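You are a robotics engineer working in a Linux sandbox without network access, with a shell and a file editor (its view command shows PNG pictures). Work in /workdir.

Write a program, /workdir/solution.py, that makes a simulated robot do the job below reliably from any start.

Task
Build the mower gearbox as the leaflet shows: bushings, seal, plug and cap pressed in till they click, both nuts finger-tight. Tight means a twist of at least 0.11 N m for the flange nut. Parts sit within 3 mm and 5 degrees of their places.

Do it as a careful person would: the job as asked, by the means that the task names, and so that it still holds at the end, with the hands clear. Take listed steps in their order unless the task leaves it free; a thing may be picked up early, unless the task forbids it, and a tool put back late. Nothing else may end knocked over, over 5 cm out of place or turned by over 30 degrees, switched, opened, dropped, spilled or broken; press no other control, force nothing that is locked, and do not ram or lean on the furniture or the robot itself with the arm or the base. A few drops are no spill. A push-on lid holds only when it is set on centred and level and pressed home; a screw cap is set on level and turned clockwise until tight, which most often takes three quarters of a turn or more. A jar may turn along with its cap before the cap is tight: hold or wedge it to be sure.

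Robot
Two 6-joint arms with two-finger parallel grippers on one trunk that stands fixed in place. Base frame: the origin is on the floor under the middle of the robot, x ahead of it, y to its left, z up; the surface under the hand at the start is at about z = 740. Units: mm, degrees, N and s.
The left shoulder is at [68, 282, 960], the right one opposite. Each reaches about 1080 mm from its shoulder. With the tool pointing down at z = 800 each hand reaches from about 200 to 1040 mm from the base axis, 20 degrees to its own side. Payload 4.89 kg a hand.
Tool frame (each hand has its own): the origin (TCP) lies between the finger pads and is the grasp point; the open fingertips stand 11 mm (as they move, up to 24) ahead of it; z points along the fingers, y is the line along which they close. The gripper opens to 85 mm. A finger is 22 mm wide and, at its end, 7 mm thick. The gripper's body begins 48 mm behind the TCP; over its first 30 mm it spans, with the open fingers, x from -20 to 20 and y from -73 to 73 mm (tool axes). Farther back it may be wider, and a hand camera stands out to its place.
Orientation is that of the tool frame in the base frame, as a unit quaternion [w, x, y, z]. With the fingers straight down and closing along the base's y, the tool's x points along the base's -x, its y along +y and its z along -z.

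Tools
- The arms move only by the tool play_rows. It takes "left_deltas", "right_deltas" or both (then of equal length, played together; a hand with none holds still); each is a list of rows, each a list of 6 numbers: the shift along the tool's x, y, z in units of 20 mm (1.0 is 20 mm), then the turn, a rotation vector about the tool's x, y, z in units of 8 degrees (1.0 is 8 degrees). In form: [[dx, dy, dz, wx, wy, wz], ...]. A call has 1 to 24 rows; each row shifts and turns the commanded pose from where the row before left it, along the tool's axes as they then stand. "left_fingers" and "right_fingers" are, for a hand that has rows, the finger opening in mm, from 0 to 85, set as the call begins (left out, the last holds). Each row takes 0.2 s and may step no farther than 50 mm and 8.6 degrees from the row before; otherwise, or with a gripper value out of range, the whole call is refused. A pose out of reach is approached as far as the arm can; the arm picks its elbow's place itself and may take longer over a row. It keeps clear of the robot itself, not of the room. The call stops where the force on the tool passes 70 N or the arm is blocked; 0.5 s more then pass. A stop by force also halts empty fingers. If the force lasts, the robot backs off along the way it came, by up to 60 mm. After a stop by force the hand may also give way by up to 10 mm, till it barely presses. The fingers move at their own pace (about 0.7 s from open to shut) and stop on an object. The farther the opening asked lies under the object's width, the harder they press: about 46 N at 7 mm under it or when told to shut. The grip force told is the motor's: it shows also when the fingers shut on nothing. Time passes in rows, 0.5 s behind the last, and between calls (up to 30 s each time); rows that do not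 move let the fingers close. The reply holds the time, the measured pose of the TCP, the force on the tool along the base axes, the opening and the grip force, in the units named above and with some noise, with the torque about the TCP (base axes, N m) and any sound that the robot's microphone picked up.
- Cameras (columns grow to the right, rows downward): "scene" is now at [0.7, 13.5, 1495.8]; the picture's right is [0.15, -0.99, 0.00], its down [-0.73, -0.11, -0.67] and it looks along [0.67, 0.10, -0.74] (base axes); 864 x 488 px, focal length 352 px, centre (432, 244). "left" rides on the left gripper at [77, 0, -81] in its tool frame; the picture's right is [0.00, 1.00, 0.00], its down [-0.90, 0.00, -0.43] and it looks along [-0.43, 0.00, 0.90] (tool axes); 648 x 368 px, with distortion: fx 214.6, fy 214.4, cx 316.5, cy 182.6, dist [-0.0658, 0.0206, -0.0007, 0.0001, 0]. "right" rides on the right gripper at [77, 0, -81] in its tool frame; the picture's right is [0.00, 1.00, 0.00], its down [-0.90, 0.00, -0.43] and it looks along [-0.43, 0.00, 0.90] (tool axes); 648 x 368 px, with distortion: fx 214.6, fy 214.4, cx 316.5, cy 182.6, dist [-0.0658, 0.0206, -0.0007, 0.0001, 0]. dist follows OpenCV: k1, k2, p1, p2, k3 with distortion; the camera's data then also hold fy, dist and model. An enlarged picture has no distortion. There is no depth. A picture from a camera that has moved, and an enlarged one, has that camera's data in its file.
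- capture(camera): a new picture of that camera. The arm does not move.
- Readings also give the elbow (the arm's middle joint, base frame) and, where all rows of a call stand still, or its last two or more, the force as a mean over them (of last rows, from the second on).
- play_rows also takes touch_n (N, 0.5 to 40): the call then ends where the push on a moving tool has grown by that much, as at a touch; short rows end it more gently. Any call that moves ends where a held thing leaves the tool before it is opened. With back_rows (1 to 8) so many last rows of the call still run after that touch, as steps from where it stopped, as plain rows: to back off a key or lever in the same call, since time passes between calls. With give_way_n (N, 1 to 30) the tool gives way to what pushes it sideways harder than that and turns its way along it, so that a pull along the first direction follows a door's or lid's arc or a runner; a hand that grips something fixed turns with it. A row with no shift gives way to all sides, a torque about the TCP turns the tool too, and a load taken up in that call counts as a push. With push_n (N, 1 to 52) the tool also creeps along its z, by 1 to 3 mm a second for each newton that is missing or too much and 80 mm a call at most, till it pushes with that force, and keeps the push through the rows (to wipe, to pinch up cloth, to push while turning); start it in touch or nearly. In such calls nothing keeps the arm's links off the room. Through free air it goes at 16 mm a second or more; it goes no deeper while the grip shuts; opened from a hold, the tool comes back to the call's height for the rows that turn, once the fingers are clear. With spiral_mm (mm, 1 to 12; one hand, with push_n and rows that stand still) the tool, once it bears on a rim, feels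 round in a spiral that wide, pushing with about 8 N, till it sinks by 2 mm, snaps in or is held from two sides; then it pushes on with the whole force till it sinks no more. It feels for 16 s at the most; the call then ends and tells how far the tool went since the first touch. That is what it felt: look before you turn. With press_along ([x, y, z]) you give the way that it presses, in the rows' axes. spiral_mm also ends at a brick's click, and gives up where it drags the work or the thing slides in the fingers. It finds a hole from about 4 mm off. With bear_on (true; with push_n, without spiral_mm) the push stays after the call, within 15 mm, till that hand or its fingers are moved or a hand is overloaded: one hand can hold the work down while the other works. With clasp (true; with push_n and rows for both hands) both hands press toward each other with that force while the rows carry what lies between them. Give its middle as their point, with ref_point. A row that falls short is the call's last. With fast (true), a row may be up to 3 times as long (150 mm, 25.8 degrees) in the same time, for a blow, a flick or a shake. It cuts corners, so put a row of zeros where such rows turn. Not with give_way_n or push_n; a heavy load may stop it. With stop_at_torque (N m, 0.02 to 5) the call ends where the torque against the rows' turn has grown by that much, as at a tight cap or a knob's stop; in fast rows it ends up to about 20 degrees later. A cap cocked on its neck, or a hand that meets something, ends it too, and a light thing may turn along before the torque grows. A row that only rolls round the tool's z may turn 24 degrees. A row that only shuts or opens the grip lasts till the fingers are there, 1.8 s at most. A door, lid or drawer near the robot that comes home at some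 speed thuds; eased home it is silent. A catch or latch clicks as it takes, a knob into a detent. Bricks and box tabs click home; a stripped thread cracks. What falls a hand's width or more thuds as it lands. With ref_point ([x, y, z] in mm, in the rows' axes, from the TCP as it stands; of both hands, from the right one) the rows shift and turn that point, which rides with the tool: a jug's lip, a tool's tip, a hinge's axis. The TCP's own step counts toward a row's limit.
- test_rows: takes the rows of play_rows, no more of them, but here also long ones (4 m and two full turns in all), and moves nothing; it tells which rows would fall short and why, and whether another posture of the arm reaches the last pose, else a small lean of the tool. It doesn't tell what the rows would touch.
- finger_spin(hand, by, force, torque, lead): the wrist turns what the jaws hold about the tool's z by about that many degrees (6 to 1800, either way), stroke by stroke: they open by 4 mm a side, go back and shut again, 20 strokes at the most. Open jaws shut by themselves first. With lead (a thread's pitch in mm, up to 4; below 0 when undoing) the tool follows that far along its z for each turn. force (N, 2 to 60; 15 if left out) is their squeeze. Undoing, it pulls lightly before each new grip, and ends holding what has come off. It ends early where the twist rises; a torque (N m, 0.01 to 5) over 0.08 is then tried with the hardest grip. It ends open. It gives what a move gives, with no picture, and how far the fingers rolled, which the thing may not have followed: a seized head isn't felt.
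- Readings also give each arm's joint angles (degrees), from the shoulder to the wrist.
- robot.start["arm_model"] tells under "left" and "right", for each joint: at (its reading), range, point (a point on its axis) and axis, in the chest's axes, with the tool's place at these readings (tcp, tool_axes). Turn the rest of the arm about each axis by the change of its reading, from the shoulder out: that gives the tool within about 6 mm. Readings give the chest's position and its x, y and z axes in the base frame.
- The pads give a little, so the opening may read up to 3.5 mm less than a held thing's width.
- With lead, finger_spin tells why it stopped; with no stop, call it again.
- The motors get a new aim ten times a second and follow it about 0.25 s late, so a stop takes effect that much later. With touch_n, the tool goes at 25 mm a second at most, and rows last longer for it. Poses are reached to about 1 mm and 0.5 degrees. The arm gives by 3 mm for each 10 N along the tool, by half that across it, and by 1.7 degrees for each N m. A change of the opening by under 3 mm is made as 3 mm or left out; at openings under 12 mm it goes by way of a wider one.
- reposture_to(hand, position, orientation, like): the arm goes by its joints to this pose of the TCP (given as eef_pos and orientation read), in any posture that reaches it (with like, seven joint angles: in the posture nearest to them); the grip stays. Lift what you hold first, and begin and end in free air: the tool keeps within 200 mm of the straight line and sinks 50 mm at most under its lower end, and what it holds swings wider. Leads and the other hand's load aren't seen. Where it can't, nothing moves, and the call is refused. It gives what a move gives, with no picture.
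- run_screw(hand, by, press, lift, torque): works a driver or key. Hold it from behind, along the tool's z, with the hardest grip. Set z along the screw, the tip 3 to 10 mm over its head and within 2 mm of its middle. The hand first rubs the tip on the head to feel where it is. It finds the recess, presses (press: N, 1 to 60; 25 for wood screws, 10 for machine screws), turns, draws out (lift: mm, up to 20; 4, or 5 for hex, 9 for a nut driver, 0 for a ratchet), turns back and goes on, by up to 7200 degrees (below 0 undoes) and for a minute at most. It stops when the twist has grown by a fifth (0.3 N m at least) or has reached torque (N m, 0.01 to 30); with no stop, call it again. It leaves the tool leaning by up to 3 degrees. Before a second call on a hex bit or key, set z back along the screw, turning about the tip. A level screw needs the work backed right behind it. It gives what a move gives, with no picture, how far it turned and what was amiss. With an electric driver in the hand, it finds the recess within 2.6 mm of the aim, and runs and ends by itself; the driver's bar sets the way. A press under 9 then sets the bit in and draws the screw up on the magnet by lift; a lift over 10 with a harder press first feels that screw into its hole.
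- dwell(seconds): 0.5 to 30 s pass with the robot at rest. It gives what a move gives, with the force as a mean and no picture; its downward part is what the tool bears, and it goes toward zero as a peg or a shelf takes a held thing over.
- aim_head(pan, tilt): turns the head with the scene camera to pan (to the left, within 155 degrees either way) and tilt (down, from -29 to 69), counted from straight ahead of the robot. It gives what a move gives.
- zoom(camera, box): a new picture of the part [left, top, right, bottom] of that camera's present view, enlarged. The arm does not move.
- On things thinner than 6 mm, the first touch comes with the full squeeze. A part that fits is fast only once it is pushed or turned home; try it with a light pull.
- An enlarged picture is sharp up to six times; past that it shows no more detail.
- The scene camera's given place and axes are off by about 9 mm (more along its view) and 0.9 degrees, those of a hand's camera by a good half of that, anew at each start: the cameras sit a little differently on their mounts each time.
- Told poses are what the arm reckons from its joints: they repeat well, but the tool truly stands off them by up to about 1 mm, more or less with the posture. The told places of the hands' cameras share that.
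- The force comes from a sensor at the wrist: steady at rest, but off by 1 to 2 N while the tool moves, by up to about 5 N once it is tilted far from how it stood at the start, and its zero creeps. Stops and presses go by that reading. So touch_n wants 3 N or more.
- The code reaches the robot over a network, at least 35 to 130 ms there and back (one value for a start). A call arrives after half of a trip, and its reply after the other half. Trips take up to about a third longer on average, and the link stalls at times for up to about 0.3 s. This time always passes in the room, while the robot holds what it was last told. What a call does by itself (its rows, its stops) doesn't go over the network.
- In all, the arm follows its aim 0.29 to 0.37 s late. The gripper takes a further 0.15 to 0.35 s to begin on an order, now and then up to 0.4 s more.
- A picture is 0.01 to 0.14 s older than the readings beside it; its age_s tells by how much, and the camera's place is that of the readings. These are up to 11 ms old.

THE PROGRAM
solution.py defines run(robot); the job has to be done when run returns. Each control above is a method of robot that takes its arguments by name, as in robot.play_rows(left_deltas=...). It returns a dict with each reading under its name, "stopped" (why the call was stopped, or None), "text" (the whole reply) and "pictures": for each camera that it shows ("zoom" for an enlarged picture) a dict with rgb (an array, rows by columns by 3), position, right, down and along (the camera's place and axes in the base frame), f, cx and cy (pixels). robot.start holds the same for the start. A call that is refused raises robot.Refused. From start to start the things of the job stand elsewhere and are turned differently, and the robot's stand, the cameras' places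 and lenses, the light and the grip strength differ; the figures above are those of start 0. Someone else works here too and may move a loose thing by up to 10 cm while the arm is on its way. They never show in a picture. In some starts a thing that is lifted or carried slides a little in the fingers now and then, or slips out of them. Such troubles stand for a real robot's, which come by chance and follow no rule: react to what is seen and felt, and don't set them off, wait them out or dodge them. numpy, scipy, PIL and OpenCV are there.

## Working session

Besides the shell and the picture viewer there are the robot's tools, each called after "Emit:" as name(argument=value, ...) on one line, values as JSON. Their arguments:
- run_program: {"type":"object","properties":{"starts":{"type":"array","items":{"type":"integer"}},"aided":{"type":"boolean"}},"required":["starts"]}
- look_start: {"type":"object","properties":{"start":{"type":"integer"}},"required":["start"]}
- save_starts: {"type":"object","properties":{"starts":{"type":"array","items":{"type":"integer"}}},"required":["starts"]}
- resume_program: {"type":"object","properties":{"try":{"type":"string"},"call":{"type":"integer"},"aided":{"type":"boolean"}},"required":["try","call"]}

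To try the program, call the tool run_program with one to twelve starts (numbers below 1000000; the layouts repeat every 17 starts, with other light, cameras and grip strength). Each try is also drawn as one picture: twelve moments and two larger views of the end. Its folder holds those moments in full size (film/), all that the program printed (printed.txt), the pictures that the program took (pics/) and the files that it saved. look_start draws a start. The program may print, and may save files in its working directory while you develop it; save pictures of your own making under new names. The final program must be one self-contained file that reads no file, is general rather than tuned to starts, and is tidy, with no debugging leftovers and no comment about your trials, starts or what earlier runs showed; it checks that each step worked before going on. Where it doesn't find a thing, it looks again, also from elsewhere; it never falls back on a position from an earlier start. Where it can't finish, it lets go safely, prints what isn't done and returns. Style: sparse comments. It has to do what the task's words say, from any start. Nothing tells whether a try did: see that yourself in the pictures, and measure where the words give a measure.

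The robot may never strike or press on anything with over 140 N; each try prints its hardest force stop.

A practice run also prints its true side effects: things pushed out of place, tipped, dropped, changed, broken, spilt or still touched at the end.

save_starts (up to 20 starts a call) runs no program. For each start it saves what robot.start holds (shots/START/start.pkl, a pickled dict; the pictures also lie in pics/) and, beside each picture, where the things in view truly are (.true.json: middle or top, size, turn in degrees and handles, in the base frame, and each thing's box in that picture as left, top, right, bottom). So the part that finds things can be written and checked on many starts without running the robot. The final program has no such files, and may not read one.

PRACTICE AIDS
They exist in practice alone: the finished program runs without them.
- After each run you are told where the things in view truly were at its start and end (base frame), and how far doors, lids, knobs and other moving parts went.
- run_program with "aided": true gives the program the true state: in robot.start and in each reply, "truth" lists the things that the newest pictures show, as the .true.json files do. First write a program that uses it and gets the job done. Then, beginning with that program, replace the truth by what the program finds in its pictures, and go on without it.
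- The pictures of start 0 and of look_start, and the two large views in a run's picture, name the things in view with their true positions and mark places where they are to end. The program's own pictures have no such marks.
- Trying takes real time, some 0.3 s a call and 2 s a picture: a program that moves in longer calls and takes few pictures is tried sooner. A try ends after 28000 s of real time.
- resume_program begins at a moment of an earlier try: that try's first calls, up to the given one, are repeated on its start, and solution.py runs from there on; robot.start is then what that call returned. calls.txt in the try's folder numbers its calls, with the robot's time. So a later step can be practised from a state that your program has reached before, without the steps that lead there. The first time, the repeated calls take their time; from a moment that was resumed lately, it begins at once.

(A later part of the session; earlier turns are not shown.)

View /tmp/a.png

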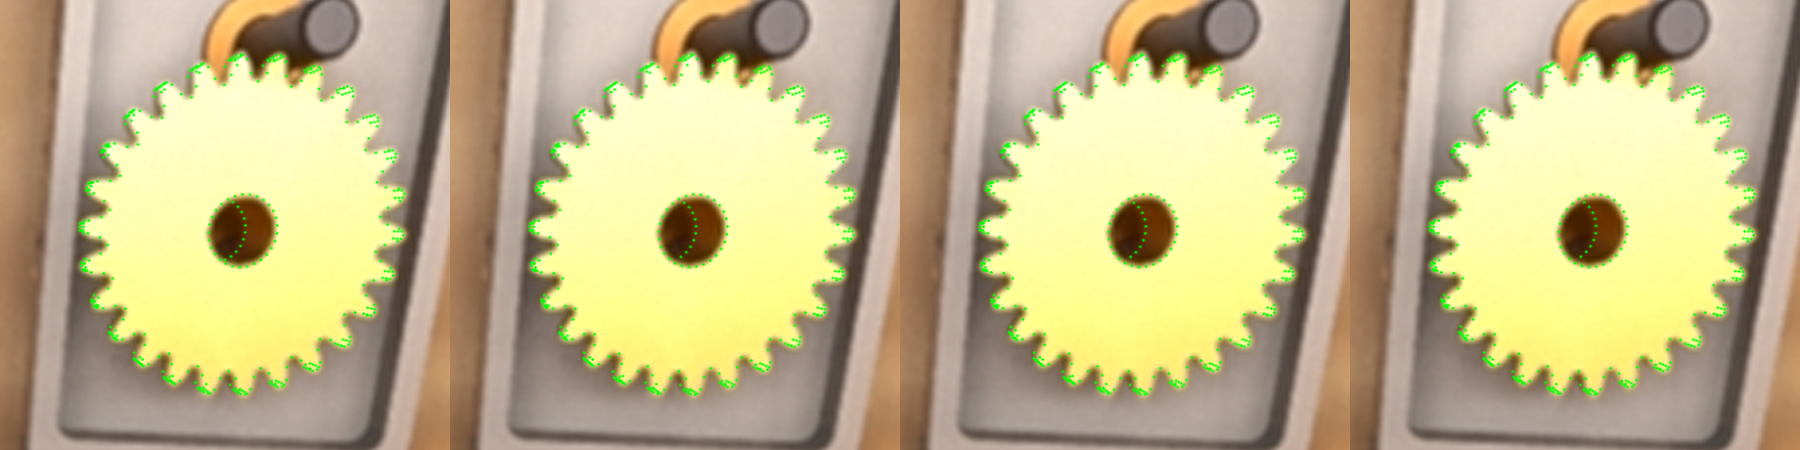

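```bash
cd /workdir/dev; wc -l src/*.py; cat src/10_geometry.py src/20_shapes.py
```

```text
    77 src/10_geometry.py
   274 src/20_shapes.py
   358 src/30_vision.py
   206 src/40_hand.py
   219 src/50_bench.py
   605 src/60_worker.py
   309 src/70_job.py
  2048 total
"""Builds the mower gearbox in the order of its leaflet.

Every part has an edge model that is found and fitted in the pictures of the hand cameras.
Poses are 4 x 4 matrices in mm; a part's origin is the middle of its foot, its z points up.
"""
from collections import namedtuple
from contextlib import suppress
from copy import copy
from itertools import product

import cv2
import numpy as np
from numpy.linalg import inv, norm
from scipy.optimize import least_squares
from scipy.spatial.transform import Rotation


class Trouble(Exception):
    """A step did not work out."""


# ---------------------------------------------------------------- poses

def move(x=0.0, y=0.0, z=0.0):
    T = np.eye(4)
    T[:3, 3] = x, y, z
    return T


def turn(x=0.0, y=0.0, z=0.0):
    T = np.eye(4)
    T[:3, :3] = Rotation.from_rotvec([x, y, z], degrees=True).as_matrix()
    return T


def above(T, height):
    return move(z=height) @ T


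def screw(v):
    return move(*v[:3]) @ turn(*v[3:])


def gap(A, B):
    """Shift and turn that lead from A to B, in the axes of A."""
    D = inv(A) @ B
    return np.r_[D[:3, 3], Rotation.from_matrix(D[:3, :3]).as_rotvec(degrees=True)]


def apply(T, points):
    return np.asarray(points, float) @ T[:3, :3].T + T[:3, 3]


def wrap(angle, period=360.0):
    return (angle + period / 2) % period - period / 2


def heading(T):
    q = Rotation.from_matrix(T[:3, :3]).as_quat()
    return wrap(2 * np.degrees(np.arctan2(q[2], q[3])))


def bearing(v):
    return np.degrees(np.arctan2(v[1], v[0]))


def lean(T):
    return np.degrees(np.arccos(np.clip(T[2, 2], -1, 1)))


DOWN = turn(y=180)


def tool(point, yaw, pitch=0.0):
    """Fingers down; at yaw 0 the camera is on the robot's side and a negative pitch points away from it."""
    return move(*point) @ turn(z=yaw) @ DOWN @ turn(y=pitch)


# ---------------------------------------------------------------- shapes

def ring(r, z, x=0.0, y=0.0):
    a = np.linspace(0, 2 * np.pi, int(np.clip(5 * r, 20, 72)), endpoint=False)
    return np.c_[x + r * np.cos(a), y + r * np.sin(a), 0 * a + z, -np.sin(a), np.cos(a), 0 * a]


def line(a, b, pitch=2.0):
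    a, d = np.array(a, float), np.subtract(b, a)
    n = max(1, round(norm(d) / pitch))
    return np.c_[a + np.outer(np.arange(n) + 0.5, d / n), np.tile(d / norm(d), (n, 1))]


def outline(plan, z, pitch=1.3):
    return np.vstack([line([*a, z], [*b, z], pitch) for a, b in zip(plan, np.roll(plan, -1, 0))])


def hexagon(flats):
    a = np.radians(np.arange(0, 360, 60))
    return np.c_[np.cos(a), np.sin(a)] * flats / np.sqrt(3)


def teeth(count, z):
    """Gear outline of module 2 with a tooth on the x axis."""
    flank = [(count - 2.6, 1.18 + count / 38), (count, 1.42), (count + 1.65, 0.6)]
    tooth = np.array([(r, -w) for r, w in flank] + flank[::-1])
    return outline(np.vstack([tooth @ turn(z=-k * 360 / count)[:2, :2] for k in range(count)]), z, 2.5)


def crests(count, z0, z1):
    """The edges along the tips of a gear's teeth."""
    tips = [apply(turn(z=k * 360 / count), (count + 1.65, y, 0))[:2] for k in range(count) for y in (-0.6, 0.6)]
    return np.vstack([line((*p, z0), (*p, z1), count / 10) for p in tips])


def rod(r, z0, z1, bore=0.0, x=0.0, y=0.0):
    return x, y, r, z0, z1, bore


def box(x0, x1, y0, y1, z0, z1):
    return min(x0, x1), min(y0, y1), z0, max(x0, x1), max(y0, y1), z1


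def corners(b):
    return np.stack(np.meshgrid(*np.reshape(b, (2, 3)).T), -1).reshape(-1, 3)


class Shape:
    """Level edges, upright ribs, rods that show their sides, and fill and boxes that only hide and hinder.

    The edges under it, and those of its boxes, count only where all are asked for.
    """

    def __init__(self, name, edges, rods=(), fill=(), boxes=(), period=0.0, ribs=(), under=()):
        self.name, self.period, self.ribs = name, period, ribs
        self.edges = np.vstack([np.zeros((0, 6)), *edges])
        self.rods = np.reshape(rods, (-1, 6)).astype(float)
        self.tubes = np.reshape([*rods, *fill], (-1, 6)).astype(float)
        self.boxes = np.reshape(boxes, (-1, 6)).astype(float)
        skin = [ring(r, z, x, y) for x, y, r, z0, z1, _ in self.tubes for z in np.linspace(z0, z1, 2 + int(z1 - z0) // 8)]
        for x0, y0, z0, x1, y1, z1 in self.boxes:
            plan = [(x0, y0), (x1, y0), (x1, y1), (x0, y1)]
            skin += [outline(plan, z, 3.0) for z in np.linspace(z0, z1, 2 + int(z1 - z0) // 8)[1:-1]]
            under = [*under, outline(plan, z0, 3.0), outline(plan, z1, 3.0), *(line((*p, z0), (*p, z1), 4.0) for p in plan)]
        self.all_edges = np.vstack([self.edges, *under])
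        self.skin = np.vstack([self.all_edges, *skin])[:, :3]
        self.height = self.skin[:, 2].max()
        self.radius = norm(self.skin[:, :2], axis=1).max()
        self.size = max(self.height / 2, self.radius)

    def lines(self, eye, every):
        """The edges that may show from there."""
        ribs = [] if every else list(self.ribs)
        for x, y, r, z0, z1, _ in self.rods:
            d = eye[:2] - (x, y)
            if norm(d) > 1.5 * r and z1 - z0 > 3:
                angles = np.arctan2(d[1], d[0]) + np.array([1, -1]) * np.arccos(r / norm(d))
                ribs += [(x + r * np.cos(a), y + r * np.sin(a), z0 + 0.5, z1 - 0.5, 1.2) for a in angles]
        sides = [line((x, y, z0), (x, y, z1), pitch * norm(eye - (x, y, z1)) / norm(eye[:2] - (x, y)))
                 for x, y, z0, z1, pitch in ribs]
        return np.vstack([self.all_edges if every else self.edges, *sides])

    def body(self):
        """Points that lie close together all over a round part."""
        rings = [ring(r, z) for _, _, r, z0, z1, _ in self.tubes for z in np.linspace(z0, z1, 2 + int(z1 - z0))]
        return np.vstack([self.all_edges, *rings])[:, :3]

    def tops(self):
        """Points on the upper faces of the boxes."""
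        return np.vstack([np.zeros((0, 3))] + [np.mgrid[x0 + 2:x1:5, y0 + 2:y1:5, z:z + 1].reshape(3, -1).T
                                               for x0, y0, _, x1, y1, z in self.boxes])

    def solids(self):
        """The corner points of each convex piece."""
        tubes = [np.vstack([ring(r, z0, x, y), ring(r, z1, x, y)])[:, :3] for x, y, r, z0, z1, _ in self.tubes]
        return tubes + [corners(b) for b in self.boxes]

    def hides(self, points, eye, margin):
        """Whether the solids, grown by the margin, lie between the points and the eye."""
        p, d = points[:, None], (eye - points)[:, None] + 1e-9
        near, far = (self.boxes[:, :3] - margin - p) / d, (self.boxes[:, 3:] + margin - p) / d
        depth = np.minimum(np.maximum(near, far).min(2), 1) - np.maximum(np.minimum(near, far).max(2), 0)
        off, flat = p[..., :2] - self.tubes[:, :2], (d[..., :2] ** 2).sum(2)
        middle = -(off * d[..., :2]).sum(2) / flat

        def half(r):
            return np.sqrt(np.maximum(middle ** 2 - ((off ** 2).sum(2) - np.maximum(r, 0) ** 2) / flat, 0))

        outer, inner = half(self.tubes[:, 2] + margin), half(self.tubes[:, 5] - margin * (self.tubes[:, 5] > 0))
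        low, high = ((self.tubes[:, k] + s * margin - p[..., 2]) / d[..., 2] for k, s in ((3, -1), (4, 1)))
        a = np.maximum(np.maximum(np.minimum(low, high), middle - outer), 0)
        b = np.minimum(np.minimum(np.maximum(low, high), middle + outer), 1)
        through = b - a - np.maximum(np.minimum(b, middle + inner) - np.maximum(a, middle - inner), 0)
        return (np.hstack([depth, through]) * norm(d, axis=2) > 0.2).any(1)


BORES = (-45.0, -7.0, 31.0)
STUDS = ((-78.0, 28.0), (78.0, -28.0))
DOWEL_HOLES = ((78.0, 28.0), (-78.0, -28.0))


def ear(x, y, z):
    s = np.sign(x)
    return [line((s * 87.5, y - 5, z), (s * 87.5, y + 5, z), 1.3),
            *(line((x - 5, y + k, z), (x + 5, y + k, z), 1.3) for k in (-10, 10))]


def case_shape():
    edges, boxes = [ring(8.9, 12, x) for x in BORES], [box(-63.85, 63.85, -32.85, 32.85, 0, 12)]
    for s in (1, -1):
        edges += [line((-60, s * 38, 24), (60, s * 38, 24), 3), line((s * 69, -14, 24), (s * 69, 14, 24)),
                  line((-58, s * 32.85, 24), (58, s * 32.85, 24), 3), line((s * 63.85, -28, 24), (s * 63.85, 28, 24))]
        boxes += [box(-69, 69, s * 32.85, s * 38, 0, 24), box(s * 63.85, s * 69, -38, 38, 0, 24)]
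    for x, y in STUDS + DOWEL_HOLES:
        edges += [*ear(x, y, 24), ring(3, 71, x, y) if x * y < 0 else ring(6.05, 24, x, y)]
        boxes.append(box(x - 9.5, x + 9.5, y - 10, y + 10, 0, 24))
    return Shape("case", edges, [rod(3.75, 26, 54, 0, *p) for p in STUDS],
                 [rod(4, 54, 70, 0, *p) for p in STUDS], boxes, 360)


def cover_shape():
    edges = [ring(r, z, x) for x in BORES for r, z in ((11.5, 45), (5.8, 45))]
    boxes = [box(-69, 69, -38, 38, 0, 33)]
    for s in (1, -1):
        edges += [line((-60, s * 38, 33), (60, s * 38, 33), 3), line((s * 69, -14, 33), (s * 69, 14, 33))]
    for x, y in STUDS + DOWEL_HOLES:
        top = 33 if x * y < 0 else 22
        edges += ear(x, y, top) + [ring(4.45, 33, x, y)] * (top == 33)
        boxes.append(box(x - 9.5, x + 9.5, y - 10, y + 10, 0, top))
    return Shape("cover", edges, [rod(12.4, 33, 44.1, 5.3, x) for x in BORES], (), boxes, 360)


CASE, COVER = case_shape(), cover_shape()
RACK_HOLES = ((25, 0), (25, 60), (25, -58), (-28, 60), (-28, 5))
RACK = Shape("rack", [outline([(50, 90), (-50, 90), (-50, -90), (50, -90)], 18, 4), *(ring(5.9, 18, *p) for p in RACK_HOLES)],
             boxes=[box(-50, 50, -90, 90, 0, 18)], period=360)
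BUSHING = Shape("bushing", [ring(10.8, 11.5), ring(11, 7.7), ring(6.25, 11.7), ring(5.25, 10.6)],
                [rod(11, 7.7, 11.3, 5.25), rod(7.6, 1, 7.7, 5.25)], under=[ring(7.6, 0.9), ring(5.4, 0), ring(7.6, 7.7)])
INPUT = Shape("input shaft",
              [teeth(12, 23.2), ring(7.5, 46.2), ring(5, 65.5), outline(hexagon(7.95), 80.3), ring(3, 90.4), ring(2.1, 91.3)],
              [rod(7.5, 23.2, 46.2), rod(5, 46.8, 65.5), rod(3, 81.5, 90.4), rod(5, 1.2, 12.5)],
              [rod(12, 13, 23.2), rod(4.1, 65.5, 80.3)], period=60, ribs=[(*p, 67, 78.5, 0.4) for p in hexagon(8)],
              under=[teeth(12, 13), crests(12, 13, 23), ring(3.8, 0), ring(5, 1.2)])
IDLER = Shape("idler shaft", [ring(3.8, 55), ring(4.95, 53.75), ring(4.95, 1.25)], [rod(4.95, 1.25, 53.75)],
              under=[ring(3.8, 0)])
CLUSTER = Shape("cluster gear", [teeth(26, 10), teeth(12, 32), ring(5.9, 32)],
                fill=[rod(26, 0, 10, 5.3), rod(12.5, 10, 32, 5.9)], period=180,
                under=[teeth(26, 0), crests(26, 0, 10), ring(5.9, 0)])
OUTPUT = Shape("output gear", [teeth(26, 34.9), ring(9.4, 46), ring(8.6, 46.8), ring(4.96, 86.2), ring(3.6, 87.7)],
               [rod(9.4, 34.9, 46), rod(4.96, 46.8, 86.2), rod(5, 1.2, 12.5)],
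               [rod(26, 25, 34.9), rod(9.4, 12.5, 25)], period=360 / 26,
               under=[teeth(26, 25), crests(26, 25, 35), ring(9.4, 13), ring(3.8, 0), ring(5, 1.2)])
DOWEL = Shape("dowel pin", [ring(3.7, 21.2), ring(5, 19.8), ring(5, 1.3)], [rod(5, 1.3, 19.8)], under=[ring(3.7, 0)])
NUT = Shape("flange nut", [outline(hexagon(13.7), 11.9), ring(4.5, 12), ring(8.8, 1.6), ring(8.8, 0.3)],
            fill=[rod(6.9, 1.8, 12, 4.4), rod(8.75, 0, 1.8, 4.4)], period=60,
            under=[ring(4.5, 0), *(line((*p, 2.2), (*p, 11.4), 1) for p in hexagon(13.9))])
PLUG = Shape("vent plug", [ring(6.5, 17.8), ring(8, 16.3), ring(8, 8)], [rod(8, 8, 16.3), rod(5.1, 1, 8)],
             under=[ring(4.1, 0), ring(5.1, 1)])
SEAL = Shape("oil seal", [ring(11.4, 8), ring(12.1, 7.1), ring(12.1, 0.6), ring(6.3, 8), ring(5.3, 7)],
             [rod(12.1, 0.6, 7.1, 5.3)], under=[ring(11.4, 0), ring(6.3, 0)])
PULLEY = Shape("pulley", [ring(23.9, 15), ring(23.9, 1), outline(hexagon(10.6), 15), outline(hexagon(8.5), 13.8)],
               fill=[rod(23.9, 13.5, 15, 6), rod(23.9, 0, 1.5, 4.3), rod(16, 1.5, 13.5, 4.9)], period=60,
               under=[ring(23.9, 13.5), ring(23.9, 0)])
CAP = Shape("push cap", [ring(7, 12.3), ring(9, 10.3), ring(9, 0.3)], [rod(9, 0.3, 10.3, 3.1)], [rod(7, 10.3, 12.3)],
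            under=[ring(4.2, 0), ring(3.1, 1.1)])

# Count; a ring on a top face (radius, height); that face's tint (red, yellow, lightness).
KIT = {
    BUSHING: (3, 8.6, 11.7, (0.38, 0.62, -0.3)),
    INPUT: (1, 8.8, 23.2, (0.03, 0.03, -0.2)),
    IDLER: (1, 2, 55, (0.04, 0.0, -0.85)),
    CLUSTER: (1, 19, 10, (0.2, 0.75, -0.1)),
    OUTPUT: (1, 17, 34.9, (0.02, 0.0, -0.45)),
    DOWEL: (2, 2, 21.2, (0.08, 0.07, 0.05)),
    NUT: (2, 5.6, 12, (0.22, 0.68, -0.1)),
    PLUG: (1, 4, 17.8, (0.02, 0.05, 0.35)),
    SEAL: (1, 8.8, 8, (0.74, 0.22, -0.5)),
    PULLEY: (1, 16, 15, (0.02, 0.0, -0.7)),
    CAP: (1, 4.5, 12.3, (-0.38, -0.45, -0.4)),
}
# The leans at which a part can come to rest, and the parts that are alike at both ends.
RESTS = {
    BUSHING: (67, 180), INPUT: (99,), IDLER: (90,), CLUSTER: (123, 180), OUTPUT: (47, 113), DOWEL: (90,),
    NUT: (101, 180), PLUG: (68, 90, 180), SEAL: (90,), PULLEY: (90,), CAP: (90, 180),
}
REVERSIBLE = (IDLER, DOWEL, SEAL, PULLEY)


def resting(shape, tilt):
    """The pose at this lean with the middle over the origin, on a flat or on two teeth."""
    spin = {NUT: 30, INPUT: 15, CLUSTER: 180 / 26, OUTPUT: 180 / 26}.get(shape, 0)
    T = turn(y=tilt) @ turn(z=spin) @ move(z=-shape.height / 2)
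    return above(T, -apply(T, shape.skin)[:, 2].min())


def fingertip(opening):
    """How far the fingertips stand ahead of the TCP."""
    return np.interp(opening, [0, 12, 20, 30, 40, 55, 70, 85], [23.4, 24, 24, 23.4, 22.6, 20.2, 16.2, 11])


def gripper_boxes(opening):
    y, tip = opening / 2, fingertip(opening)
    boxes = [box(-21, 21, -75, 75, -100, -48), box(-56, 40, -40, 40, -240, -80), box(40, 101, -17, 17, -125, -80)]
    for s in (1, -1):
        boxes += [box(-11, 11, s * y, s * (y + 7.5), tip - 38, tip),
                  box(-11, 11, s * y, s * (y + 14), tip - 42, tip - 6),
                  box(-20, 20, s * min(y + 5, 24), s * (y + 33), -48, tip - 39),
                  box(-20, 20, s * min(y + 5, 14), s * min(y + 44, 75), -48, min(tip - 52, -34))]
    return np.array(boxes)


def clearance(T, opening, cloud):
    """The least distance between the gripper at this pose and a cloud of points, 30 mm at the most."""
    points = apply(inv(T), cloud)
    points = points[(np.abs(points[:, :2]) < 130).all(1) & (points[:, 2] < 54)][:, None]
    boxes = gripper_boxes(opening)
    out = np.maximum(boxes[:, :3] - points, points - boxes[:, 3:])
    return float((norm(np.maximum(out, 0), axis=2) + np.minimum(out.max(2), 0)).min(initial=30.0))


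class Thing:
    def __init__(self, shape, T):
        self.shape, self.T, self.examined = shape, T, False

    @property
    def place(self):
        return self.T[:3, 3]

    @property
    def middle(self):
        return apply(self.T, [0, 0, self.shape.height / 2])

    @property
    def fallen(self):
        return lean(self.T) > 20

    def skin(self):
        return apply(self.T, self.shape.skin)

    def hides(self, points, eye, margin):
        back = inv(self.T)
        return self.shape.hides(apply(back, points), apply(back, eye), margin)

    def edges(self, eye, others=(), every=False):
        """Points and directions of the edges that the eye sees."""
        local = self.shape.lines(apply(inv(self.T), eye), every or self.fallen)
        points, along = apply(self.T, local[:, :3]), local[:, 3:] @ self.T[:3, :3].T
        seen = ~self.hides(points, eye, -0.15)
        for other in others:
            if other is not self and seen.any():
                seen[seen] = ~other.hides(points[seen], eye, 0.6)
        return points[seen], along[seen]
```

```bash
cd /workdir/dev; cat src/30_vision.py
```

```text
# ---------------------------------------------------------------- vision

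BENCH = 740.0
CAMERA_SLACK = (4, 4, 8, 0.6, 0.6, 0.6)


def edge_field(image, faint):
    """Edge direction as a doubled angle; its length nears 1 on edges that are stronger than faint."""
    gx, gy = (cv2.Sobel(image, cv2.CV_32F, k, 1 - k, scale=1 / 8) for k in (1, 0))
    xx, yy, xy = (cv2.transform(a * b, np.ones((1, 3))) for a, b in ((gx, gx), (gy, gy), (gx, gy)))
    return cv2.divide(cv2.merge([xx - yy, 2 * xy]), cv2.merge([xx + yy + faint ** 2] * 2))


def doubled(normals):
    return np.stack([normals[..., 0] ** 2 - normals[..., 1] ** 2, 2 * normals[..., 0] * normals[..., 1]], -1)


def sample(image, uv):
    grid = np.float32(uv).reshape(-1, uv.shape[-2], 2)
    out = cv2.remap(image, grid, None, cv2.INTER_LINEAR, borderMode=cv2.BORDER_REPLICATE)
    return out.reshape(*uv.shape[:-1], -1)


def told_pose(picture):
    T = move(*picture["position"])
    T[:3, :3] = Rotation.from_matrix(np.c_[picture["right"], picture["down"], picture["along"]]).as_matrix()
    return T


class Camera:
    """What has been learnt about a camera: its pose in its told pose, and the tints of grey and of the bench."""

    def __init__(self):
        self.reset()

    def reset(self):
        self.fix, self.grey, self.wood, self.bench = np.eye(4), np.zeros(2), np.zeros(2), BENCH


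class View:
    """An enlarged picture; blockers are the things that rode in front of the camera."""

    def __init__(self, picture, camera, blockers=()):
        self.rgb, self.told, self.camera, self.blockers = picture["rgb"], told_pose(picture), camera, list(blockers)
        self.K = np.array([[picture["f"], 0, picture["cx"]], [0, picture["f"], picture["cy"]], [0, 0, 1]])
        self.image = cv2.GaussianBlur(np.log(np.float32(self.rgb) + 12), (0, 0), 0.9)
        self.field, self.heeded = edge_field(self.image, 0.02), np.ones(self.rgb.shape[:2], "u1")
        self.light = np.median(self.image[::8, ::8, 1])

    @property
    def T(self):
        return self.told @ self.camera.fix

    @property
    def eye(self):
        return self.T[:3, 3]

    def project(self, points):
        q = apply(inv(self.T), points) @ self.K.T
        return q[..., :2] / np.maximum(q[..., 2:], 1.0)

    def shows(self, uv):
        return ((uv > 3) & (uv < np.array(self.rgb.shape[1::-1]) - 4)).all(-1)

    def uncovered(self, things=()):
        """A mask of the picture without the blockers and these things."""
        mask = np.ones(self.rgb.shape[:2], "u1")
        for thing in [*self.blockers, *things]:
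            for solid in thing.shape.solids():
                q = apply(inv(self.T) @ thing.T, solid) @ self.K.T
                if q[:, 2].min() > 5:
                    cv2.fillConvexPoly(mask, cv2.convexHull(np.int32(q[:, :2] / q[:, 2:])), 0)
        return cv2.erode(mask, np.ones((5, 5)))

    def trace(self, thing, others=(), every=False):
        """The visible edge points, their pixels and their normals in the picture."""
        points, along = thing.edges(self.eye, [*self.blockers, *others], every)
        uv = self.project(points)
        t = self.project(points + 0.1 * along) - uv
        normals = np.c_[t[:, 1], -t[:, 0]] / (norm(t, axis=1)[:, None] + 1e-9)
        keep = self.shows(uv)
        return points[keep], uv[keep], normals[keep]

    def support(self, thing, others=()):
        """From 0 where the picture has nothing to do with the thing to 1 where it shows all its edges."""
        _, uv, normals = self.trace(thing, others)
        if len(uv) < 12:
            return 0.0
        heeded = sample(self.heeded, uv)
        return float((sample(self.field, uv) * doubled(normals) * heeded).sum() / max(heeded.sum(), 0.7 * len(uv)))

    def without(self, things, wholly):
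        """The same view, heedless of the edges of these things; some of them are left out wholly."""
        view = copy(self)
        view.heeded = self.uncovered(wholly)
        for thing in (thing for thing in things if thing not in wholly):
            for point, uv, normal in zip(*self.trace(thing, things, True)):
                scale = self.K[0, 0] / norm(point - self.eye)
                ends = np.int32(uv + 0.5 + np.outer((2, -2), normal[::-1] * (scale, -scale)))
                cv2.line(view.heeded, *ends.tolist(), 0, int(2.5 * scale + 2))
        return view

    def seek(self, uv, normals, span):
        """Distance along each normal to the likeliest edge, and that edge's strength."""
        t = np.arange(-span - 1, span + 1.01, 0.5)
        spots, beside = uv[:, None] + t[:, None] * normals[:, None], normals[:, None, ::-1] * (1, -1)
        profile = sum(sample(self.image, spots + k * beside) for k in (-1.5, 0, 1.5)) / 3
        slope, t = norm(profile[:, 2:] - profile[:, :-2], axis=2), t[2:-2]
        a, b, c = slope[:, :-2], slope[:, 1:-1], slope[:, 2:]
        merit = ((b >= a) & (b >= c)) * np.minimum(b, 0.06) * np.exp(-(t / span) ** 2)
        k = np.arange(len(uv)), merit.argmax(1)
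        shift = t[k[1]] + 0.25 * (a[k] - c[k]) / np.minimum(a[k] - 2 * b[k] + c[k], -1e-6)
        return shift, b[k] * (merit[k] > 0)

    def tint(self, points):
        """Redness, yellowness and lightness at these points, counted from the castings' grey."""
        r, g, b = np.moveaxis(sample(self.image, self.project(points)), -1, 0)
        return np.stack([r - g - self.camera.grey[0], g - b - self.camera.grey[1], g - self.light], -1)


def fit(thing, views, slack, spans=(1.0, 0.6, 0.4, 0.3), others=(), frame=np.eye(4), with_camera=False):
    """Moves the thing onto its edges and returns its support.

    slack: how far it may be off (mm and degrees) in the frame, which is given in its own axes;
    spans: the search distances in mm. With with_camera the camera's correction is fitted too.
    """
    start, fix = thing.T @ frame, views[0].camera.fix
    weight = 1 / np.r_[slack, CAMERA_SLACK if with_camera else []]
    for span in spans:
        rows, shifts, trust, scales = [], [], [], []
        for view in views:
            points, uv, normals = view.trace(thing, others)
            if len(uv) < 8:
                continue
            T = view.T
            q = apply(inv(T), points)
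            scale = view.K[0, 0] / q[:, 2]
            reach = max(span * np.median(scale), 2.0)
            shift, strength = view.seek(uv, normals, reach)
            pull = np.c_[normals, -(normals * q[:, :2]).sum(1) / q[:, 2]] * scale[:, None] @ T[:3, :3].T
            rows.append(np.hstack([
                sign * np.c_[pull @ F[:3, :3], np.radians(np.cross(points - F[:3, 3], pull)) @ F[:3, :3]]
                for sign, F in [(1, thing.T @ frame), (-1, T)][:1 + with_camera]]))
            shifts.append(shift)
            trust.append(np.minimum(strength / 0.04, 1) ** 2 * (strength > 0.008))
            scales.append(np.full(len(uv), max(reach / 4, 0.5)))
        if not rows:
            return 0.0
        A, b, trust, scales = np.vstack(rows), *map(np.concatenate, (shifts, trust, scales))
        drift = np.r_[gap(start, thing.T @ frame), gap(np.eye(4), fix) if with_camera else []]
        step = np.zeros(len(weight))
        for ease in (3, 1.5, 1, 1):
            w = 0.3 * trust / (1 + ((b - A @ step) / (ease * scales)) ** 2)
            step = np.linalg.solve(A.T * w @ A + np.diag(weight ** 2), A.T * w @ b - weight ** 2 * drift)
        thing.T = thing.T @ frame @ screw(step[:6]) @ inv(frame)
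        if with_camera:
            fix[:] = fix @ screw(step[6:])
    return float(np.mean([view.support(thing, others) for view in views]))


def fit_best(thing, view, groups, slack, spans, others=(), frame=np.eye(4)):
    """Fits the thing from the likeliest pose of each group and keeps the best fit; returns its support."""
    tries = [max((Thing(thing.shape, T) for T in poses), key=lambda t: view.support(t, others)) for poses in groups]
    supports = [fit(t, [view], slack, spans, others, frame) for t in tries]
    thing.T = tries[int(np.argmax(supports))].T
    return max(supports)


def phases(thing):
    """Groups of poses that turn a toothed or six-sided thing about its axis."""
    period = thing.shape.period % 360
    angles = np.arange(-period / 2, period / 2, 40 / thing.shape.radius) if period else [0]
    return [[thing.T @ turn(z=a) for a in part] for part in np.array_split(angles, 4 if period else 1)]


class TopView:
    """The edges of some views, laid on level planes of a patch of the bench; res is in mm a pixel."""

    def __init__(self, views, low, high, res, bench):
        self.low, self.res, self.bench = np.array(low, float), res, bench
        self.size = tuple(int(n) for n in np.subtract(high, low) / res)
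        self.sheets, self.levels = [self.flatten(view) for view in views], {}
        self.grid = tuple(cv2.getOptimalDFTSize(n + int(40 / res)) for n in self.size[::-1])

    def flatten(self, view):
        h, w = view.rgb.shape[:2]
        eye, T = view.eye, view.T
        rays = np.array([[0, 0, 1], [w, 0, 1], [0, h, 1], [w, h, 1]]) @ (T[:3, :3] @ inv(view.K)).T
        spread = eye[:2] + rays[:, :2] * (eye[2] - self.bench) / np.maximum(-rays[:, 2:], 0.3)
        low = np.maximum(spread.min(0), self.low - 80)
        size = np.maximum((np.minimum(spread.max(0), self.low + np.array(self.size) * self.res + 80) - low) / self.res, 8)
        size = int(size[0]), int(size[1])
        H = view.K @ inv(T)[:3] @ np.array([[self.res, 0, low[0]], [0, self.res, low[1]], [0, 0, self.bench], [0, 0, 1]])
        shrink = self.res * view.K[0, 0] / (eye[2] - self.bench)
        image = cv2.GaussianBlur(view.image, (0, 0), 0.5 * shrink) if shrink > 1.3 else view.image
        image = cv2.warpPerspective(image, H, size, flags=cv2.INTER_LINEAR | cv2.WARP_INVERSE_MAP,
                                    borderMode=cv2.BORDER_REPLICATE)
        valid, heeded = (cv2.warpPerspective(mask, H, size, flags=cv2.INTER_NEAREST | cv2.WARP_INVERSE_MAP)
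                         for mask in (view.uncovered(), view.heeded))
        valid = np.float32(cv2.erode(valid, np.ones((5, 5))))
        field = edge_field(image, 0.035)
        field -= cv2.blur(field, (13, 13)) * 0.7
        return np.dstack([field * (valid * heeded)[..., None], valid]), low, eye

    def level(self, z):
        """The spectrum of the edges at this height over the bench."""
        if z not in self.levels:
            total = 0
            for sheet, low, eye in self.sheets:
                k = (eye[2] - self.bench) / (eye[2] - self.bench - z)
                M = np.c_[k * np.eye(2), (eye[:2] + k * (self.low - eye[:2]) - low) / self.res]
                total = total + cv2.warpAffine(sheet, M, self.size, flags=cv2.INTER_LINEAR | cv2.WARP_INVERSE_MAP)
            field = np.zeros((*self.grid, 2), "f4")
            field[:self.size[1], :self.size[0]] = total[..., :2] / np.maximum(total[..., 2:], 1)
            self.levels[z] = cv2.dft(field)
        return self.levels[z]

    def heat(self, points, along):
        """How well these edges, given about a point of the bench, match at each place."""
        flat = norm(along[:, :2], axis=1) > 0.7
        points, along = points[flat], along[flat, :2] / norm(along[flat, :2], axis=1)[:, None]
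        total, left = np.zeros((*self.grid, 2), "f4"), np.ones(len(points), bool)
        while left.any():
            layer = left & (points[:, 2] > points[left, 2].max() - 3 * self.res)
            left &= ~layer
            if layer.sum() < 0.08 * len(points):
                continue
            xy, votes = points[layer, :2] / self.res, -doubled(along[layer])
            kernel, cell, part = np.zeros_like(total), np.int32(np.floor(xy)), xy % 1
            for i, j in np.ndindex(2, 2):
                share = np.abs(1 - i - part[:, 0]) * np.abs(1 - j - part[:, 1])
                np.add.at(kernel, (cell[:, 1] + j, cell[:, 0] + i), votes * share[:, None])
            level = self.level(round(points[layer, 2].mean() / self.res) * self.res)
            total += cv2.mulSpectrums(level, cv2.dft(kernel), 0, conjB=True)
        return cv2.idft(total, flags=cv2.DFT_SCALE)[:self.size[1], :self.size[0], 0] / max(len(points), 1)

    def find(self, shape, stances, count=1, eye=(0, 0, 2000)):
        """The best matches as (score, thing); a stance is a pose about a point of the bench."""
        self.levels.clear()
        best, which = np.full(self.size[::-1], -1, "f4"), np.zeros(self.size[::-1], int)
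        for k, stance in enumerate(stances):
            heat = self.heat(*Thing(shape, stance).edges(np.array(eye, float)))
            which[heat > best] = k
            best = np.maximum(best, heat)
        found = []
        for _ in range(count):
            j, i = np.unravel_index(best.argmax(), best.shape)
            spot = move(*(self.low + self.res * np.array([i, j])), self.bench)
            found.append((float(best[j, i]), Thing(shape, spot @ stances[which[j, i]])))
            cv2.circle(best, (int(i), int(j)), int(min(shape.radius + 4, 40) / self.res), -1, -1)
        return found


STANDING = (2, 2, 0.2, 0.005, 0.005, 3)
LYING = (2, 2, 0.3, 0.005, 0.005, 8)
LEANING = (3, 3, 4, 8, 8, 8)
ROUGH = (3, 3, 6, 0.3, 0.3, 3)


def spot(thing, view, reach, others=(), slack=STANDING, swing=180):
    """Finds a thing that stands up to reach mm and swing degrees off where it was thought to be."""
    shape, place = thing.shape, thing.place
    res, half = np.clip(shape.radius / 50, 0.3, 1.4), shape.radius + reach
    swing = min(swing, shape.period / 2, 15 if shape is CLUSTER else 180)
    step = np.degrees(2.2 * res / shape.radius)
    stances = [move(*-place) @ thing.T @ turn(z=a) for a in np.arange(-swing, swing + 0.01, step)]
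    top = TopView([view], place[:2] - half, place[:2] + half, res, place[2])
    thing.T = top.find(shape, stances, 1, view.eye - place)[0][1].T
    spans = res * np.array([2.5, 2, 1.2, 0.8, 0.6])
    fit(thing, [view], slack, spans[:3], others)
    return fit_best(thing, view, phases(thing), slack, spans, others)


def stances(shape, z=0.0, tilt=0, res=1.0):
    """Poses about a point of the bench that differ by a little more than the pixels tell apart."""
    if tilt % 180:
        period, count = 180 if shape in REVERSIBLE else 360, max(24, int(3 * shape.size / res))
    else:
        period = {INPUT: 30, CLUSTER: 360 / 26}.get(shape, shape.period)
        count = 90 if period == 360 else 4 if period else 1
    T = resting(shape, tilt) if tilt else np.eye(4)
    return [move(z=z) @ turn(z=a) @ T for a in np.linspace(0, period, count, endpoint=False)]


def fit_level(thing, views, slack, spans, others=()):
    """Fits a thing however it lies; the slack is along and about the base's axes."""
    return fit(thing, views, slack, spans, others, inv(thing.T) @ move(*thing.middle))


def make_out_lie(shape, views, place, heights, tilts=None):
    """How a part stands, lies or leans near a place, as (support, thing)."""
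    res, half = np.clip(shape.size / 25, 0.5, 1.2), shape.size + 18
    spans, found = res * np.array([5, 4, 3, 2, 1.2, 0.8]), []
    for view, z in product(views, heights):
        top = TopView([view], place[:2] - half, place[:2] + half, res, view.camera.bench + z)
        for tilt in tilts or (0, *RESTS[shape]):
            for group in np.array_split(stances(shape, 0, tilt, res), 6 if tilt % 180 else 1):
                thing = top.find(shape, group, 1, view.eye - (*place[:2], top.bench))[0][1]
                slack = LEANING if tilts else LYING
                fit_level(thing, [view], LYING, spans[2:4])
                found.append((fit_level(thing, views, slack, spans[1:]) - 0.05 * bool(z) - 0.05 * bool(tilts), thing))
    for _, thing in sorted(found, key=lambda hit: -hit[0])[:4]:
        free = Thing(shape, thing.T)
        found.append((fit_level(free, views, LEANING, spans) - 0.08, free))
    return max(found, key=lambda hit: hit[0])


def fit_ends(thing, view, slack=STANDING):
    """Decides which way round a bare casting or the rack stands."""
    return fit_best(thing, view, [[thing.T], [thing.T @ turn(z=180)]], slack, (2, 1.5, 1, 0.8))


def range_find(shape, T, view):
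    """Finds a casting in the view of an uncorrected camera, as (support, pose)."""
    tries = [Thing(shape, above(T, z)) for z in range(-24, 25, 8)]
    return max(((spot(t, view, 25, slack=ROUGH, swing=5), t.T) for t in tries), key=lambda hit: hit[0])


def calibrate(thing, views):
    """Corrects the camera's place on its hand from views of the case or cover; returns the support."""
    fix, marks = views[0].camera.fix, [(x, y, 28) for x in (-60, 60) for y in (-30, 30)]
    ways = [(T, [range_find(thing.shape, T, view) for view in views]) for T in (thing.T, thing.T @ turn(z=180))]
    start, hits = max(ways, key=lambda way: sum(support for support, _ in way[1]))
    seen = [view.project(apply(T, marks)) for view, (_, T) in zip(views, hits)]

    def misfit(x):
        fix[:], thing.T = screw(x[:6]), start @ move(*x[6:9]) @ turn(z=x[9])
        pixels = [view.project(apply(thing.T, marks)) for view in views]
        return np.r_[np.ravel(np.subtract(pixels, seen)), x[:6] / CAMERA_SLACK]

    misfit(least_squares(misfit, np.zeros(10), loss="soft_l1").x)
    support = fit(thing, views, (3, 3, 3, 0.005, 0.005, 2), (1.5, 1.2, 1, 0.8, 0.6), with_camera=True)
    face = apply(thing.T, [(x, y, 12 if thing.shape is CASE else 33) for x in range(-50, 51, 10) for y in (-17, 17)])
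    camera = views[0].camera
    camera.grey = camera.grey + np.median(np.vstack([view.tint(face) for view in views]), axis=0)[:2]
    camera.bench = thing.place[2]
    return support


def off_colour(thing, views):
    """How much the thing's top differs from the colour of its kind; under 1 is usual."""
    _, r, z, tint = KIT[thing.shape]
    seen = [np.median(view.tint(apply(thing.T, ring(r, z - 2 * thing.fallen)[:, :3])), axis=0) for view in views]
    return np.mean(norm(np.subtract(seen, tint) / (0.2, 0.25, 0.7), axis=1))


def bare(views, points, things=()):
    """Which points of the bench show bare wood in at least one view, and which are seen past the things."""
    wood, seen = np.zeros(points.shape[:-1], bool), np.zeros(points.shape[:-1], bool)
    for view in views:
        uv = view.project(points)
        inside = view.shows(uv) & (sample(view.uncovered(things), uv)[..., 0] > 0)
        tint, (a, b) = view.tint(points), view.camera.wood
        along, across = tint @ (a, b, 0) / (a * a + b * b), tint @ (b, -a, 0) / np.hypot(a, b)
        wood |= inside & (along > 0.55) & (along < 1.9) & (np.abs(across) < 0.065) & (np.abs(tint[..., 2]) < 0.85)
        seen |= inside
    return wood, seen
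```

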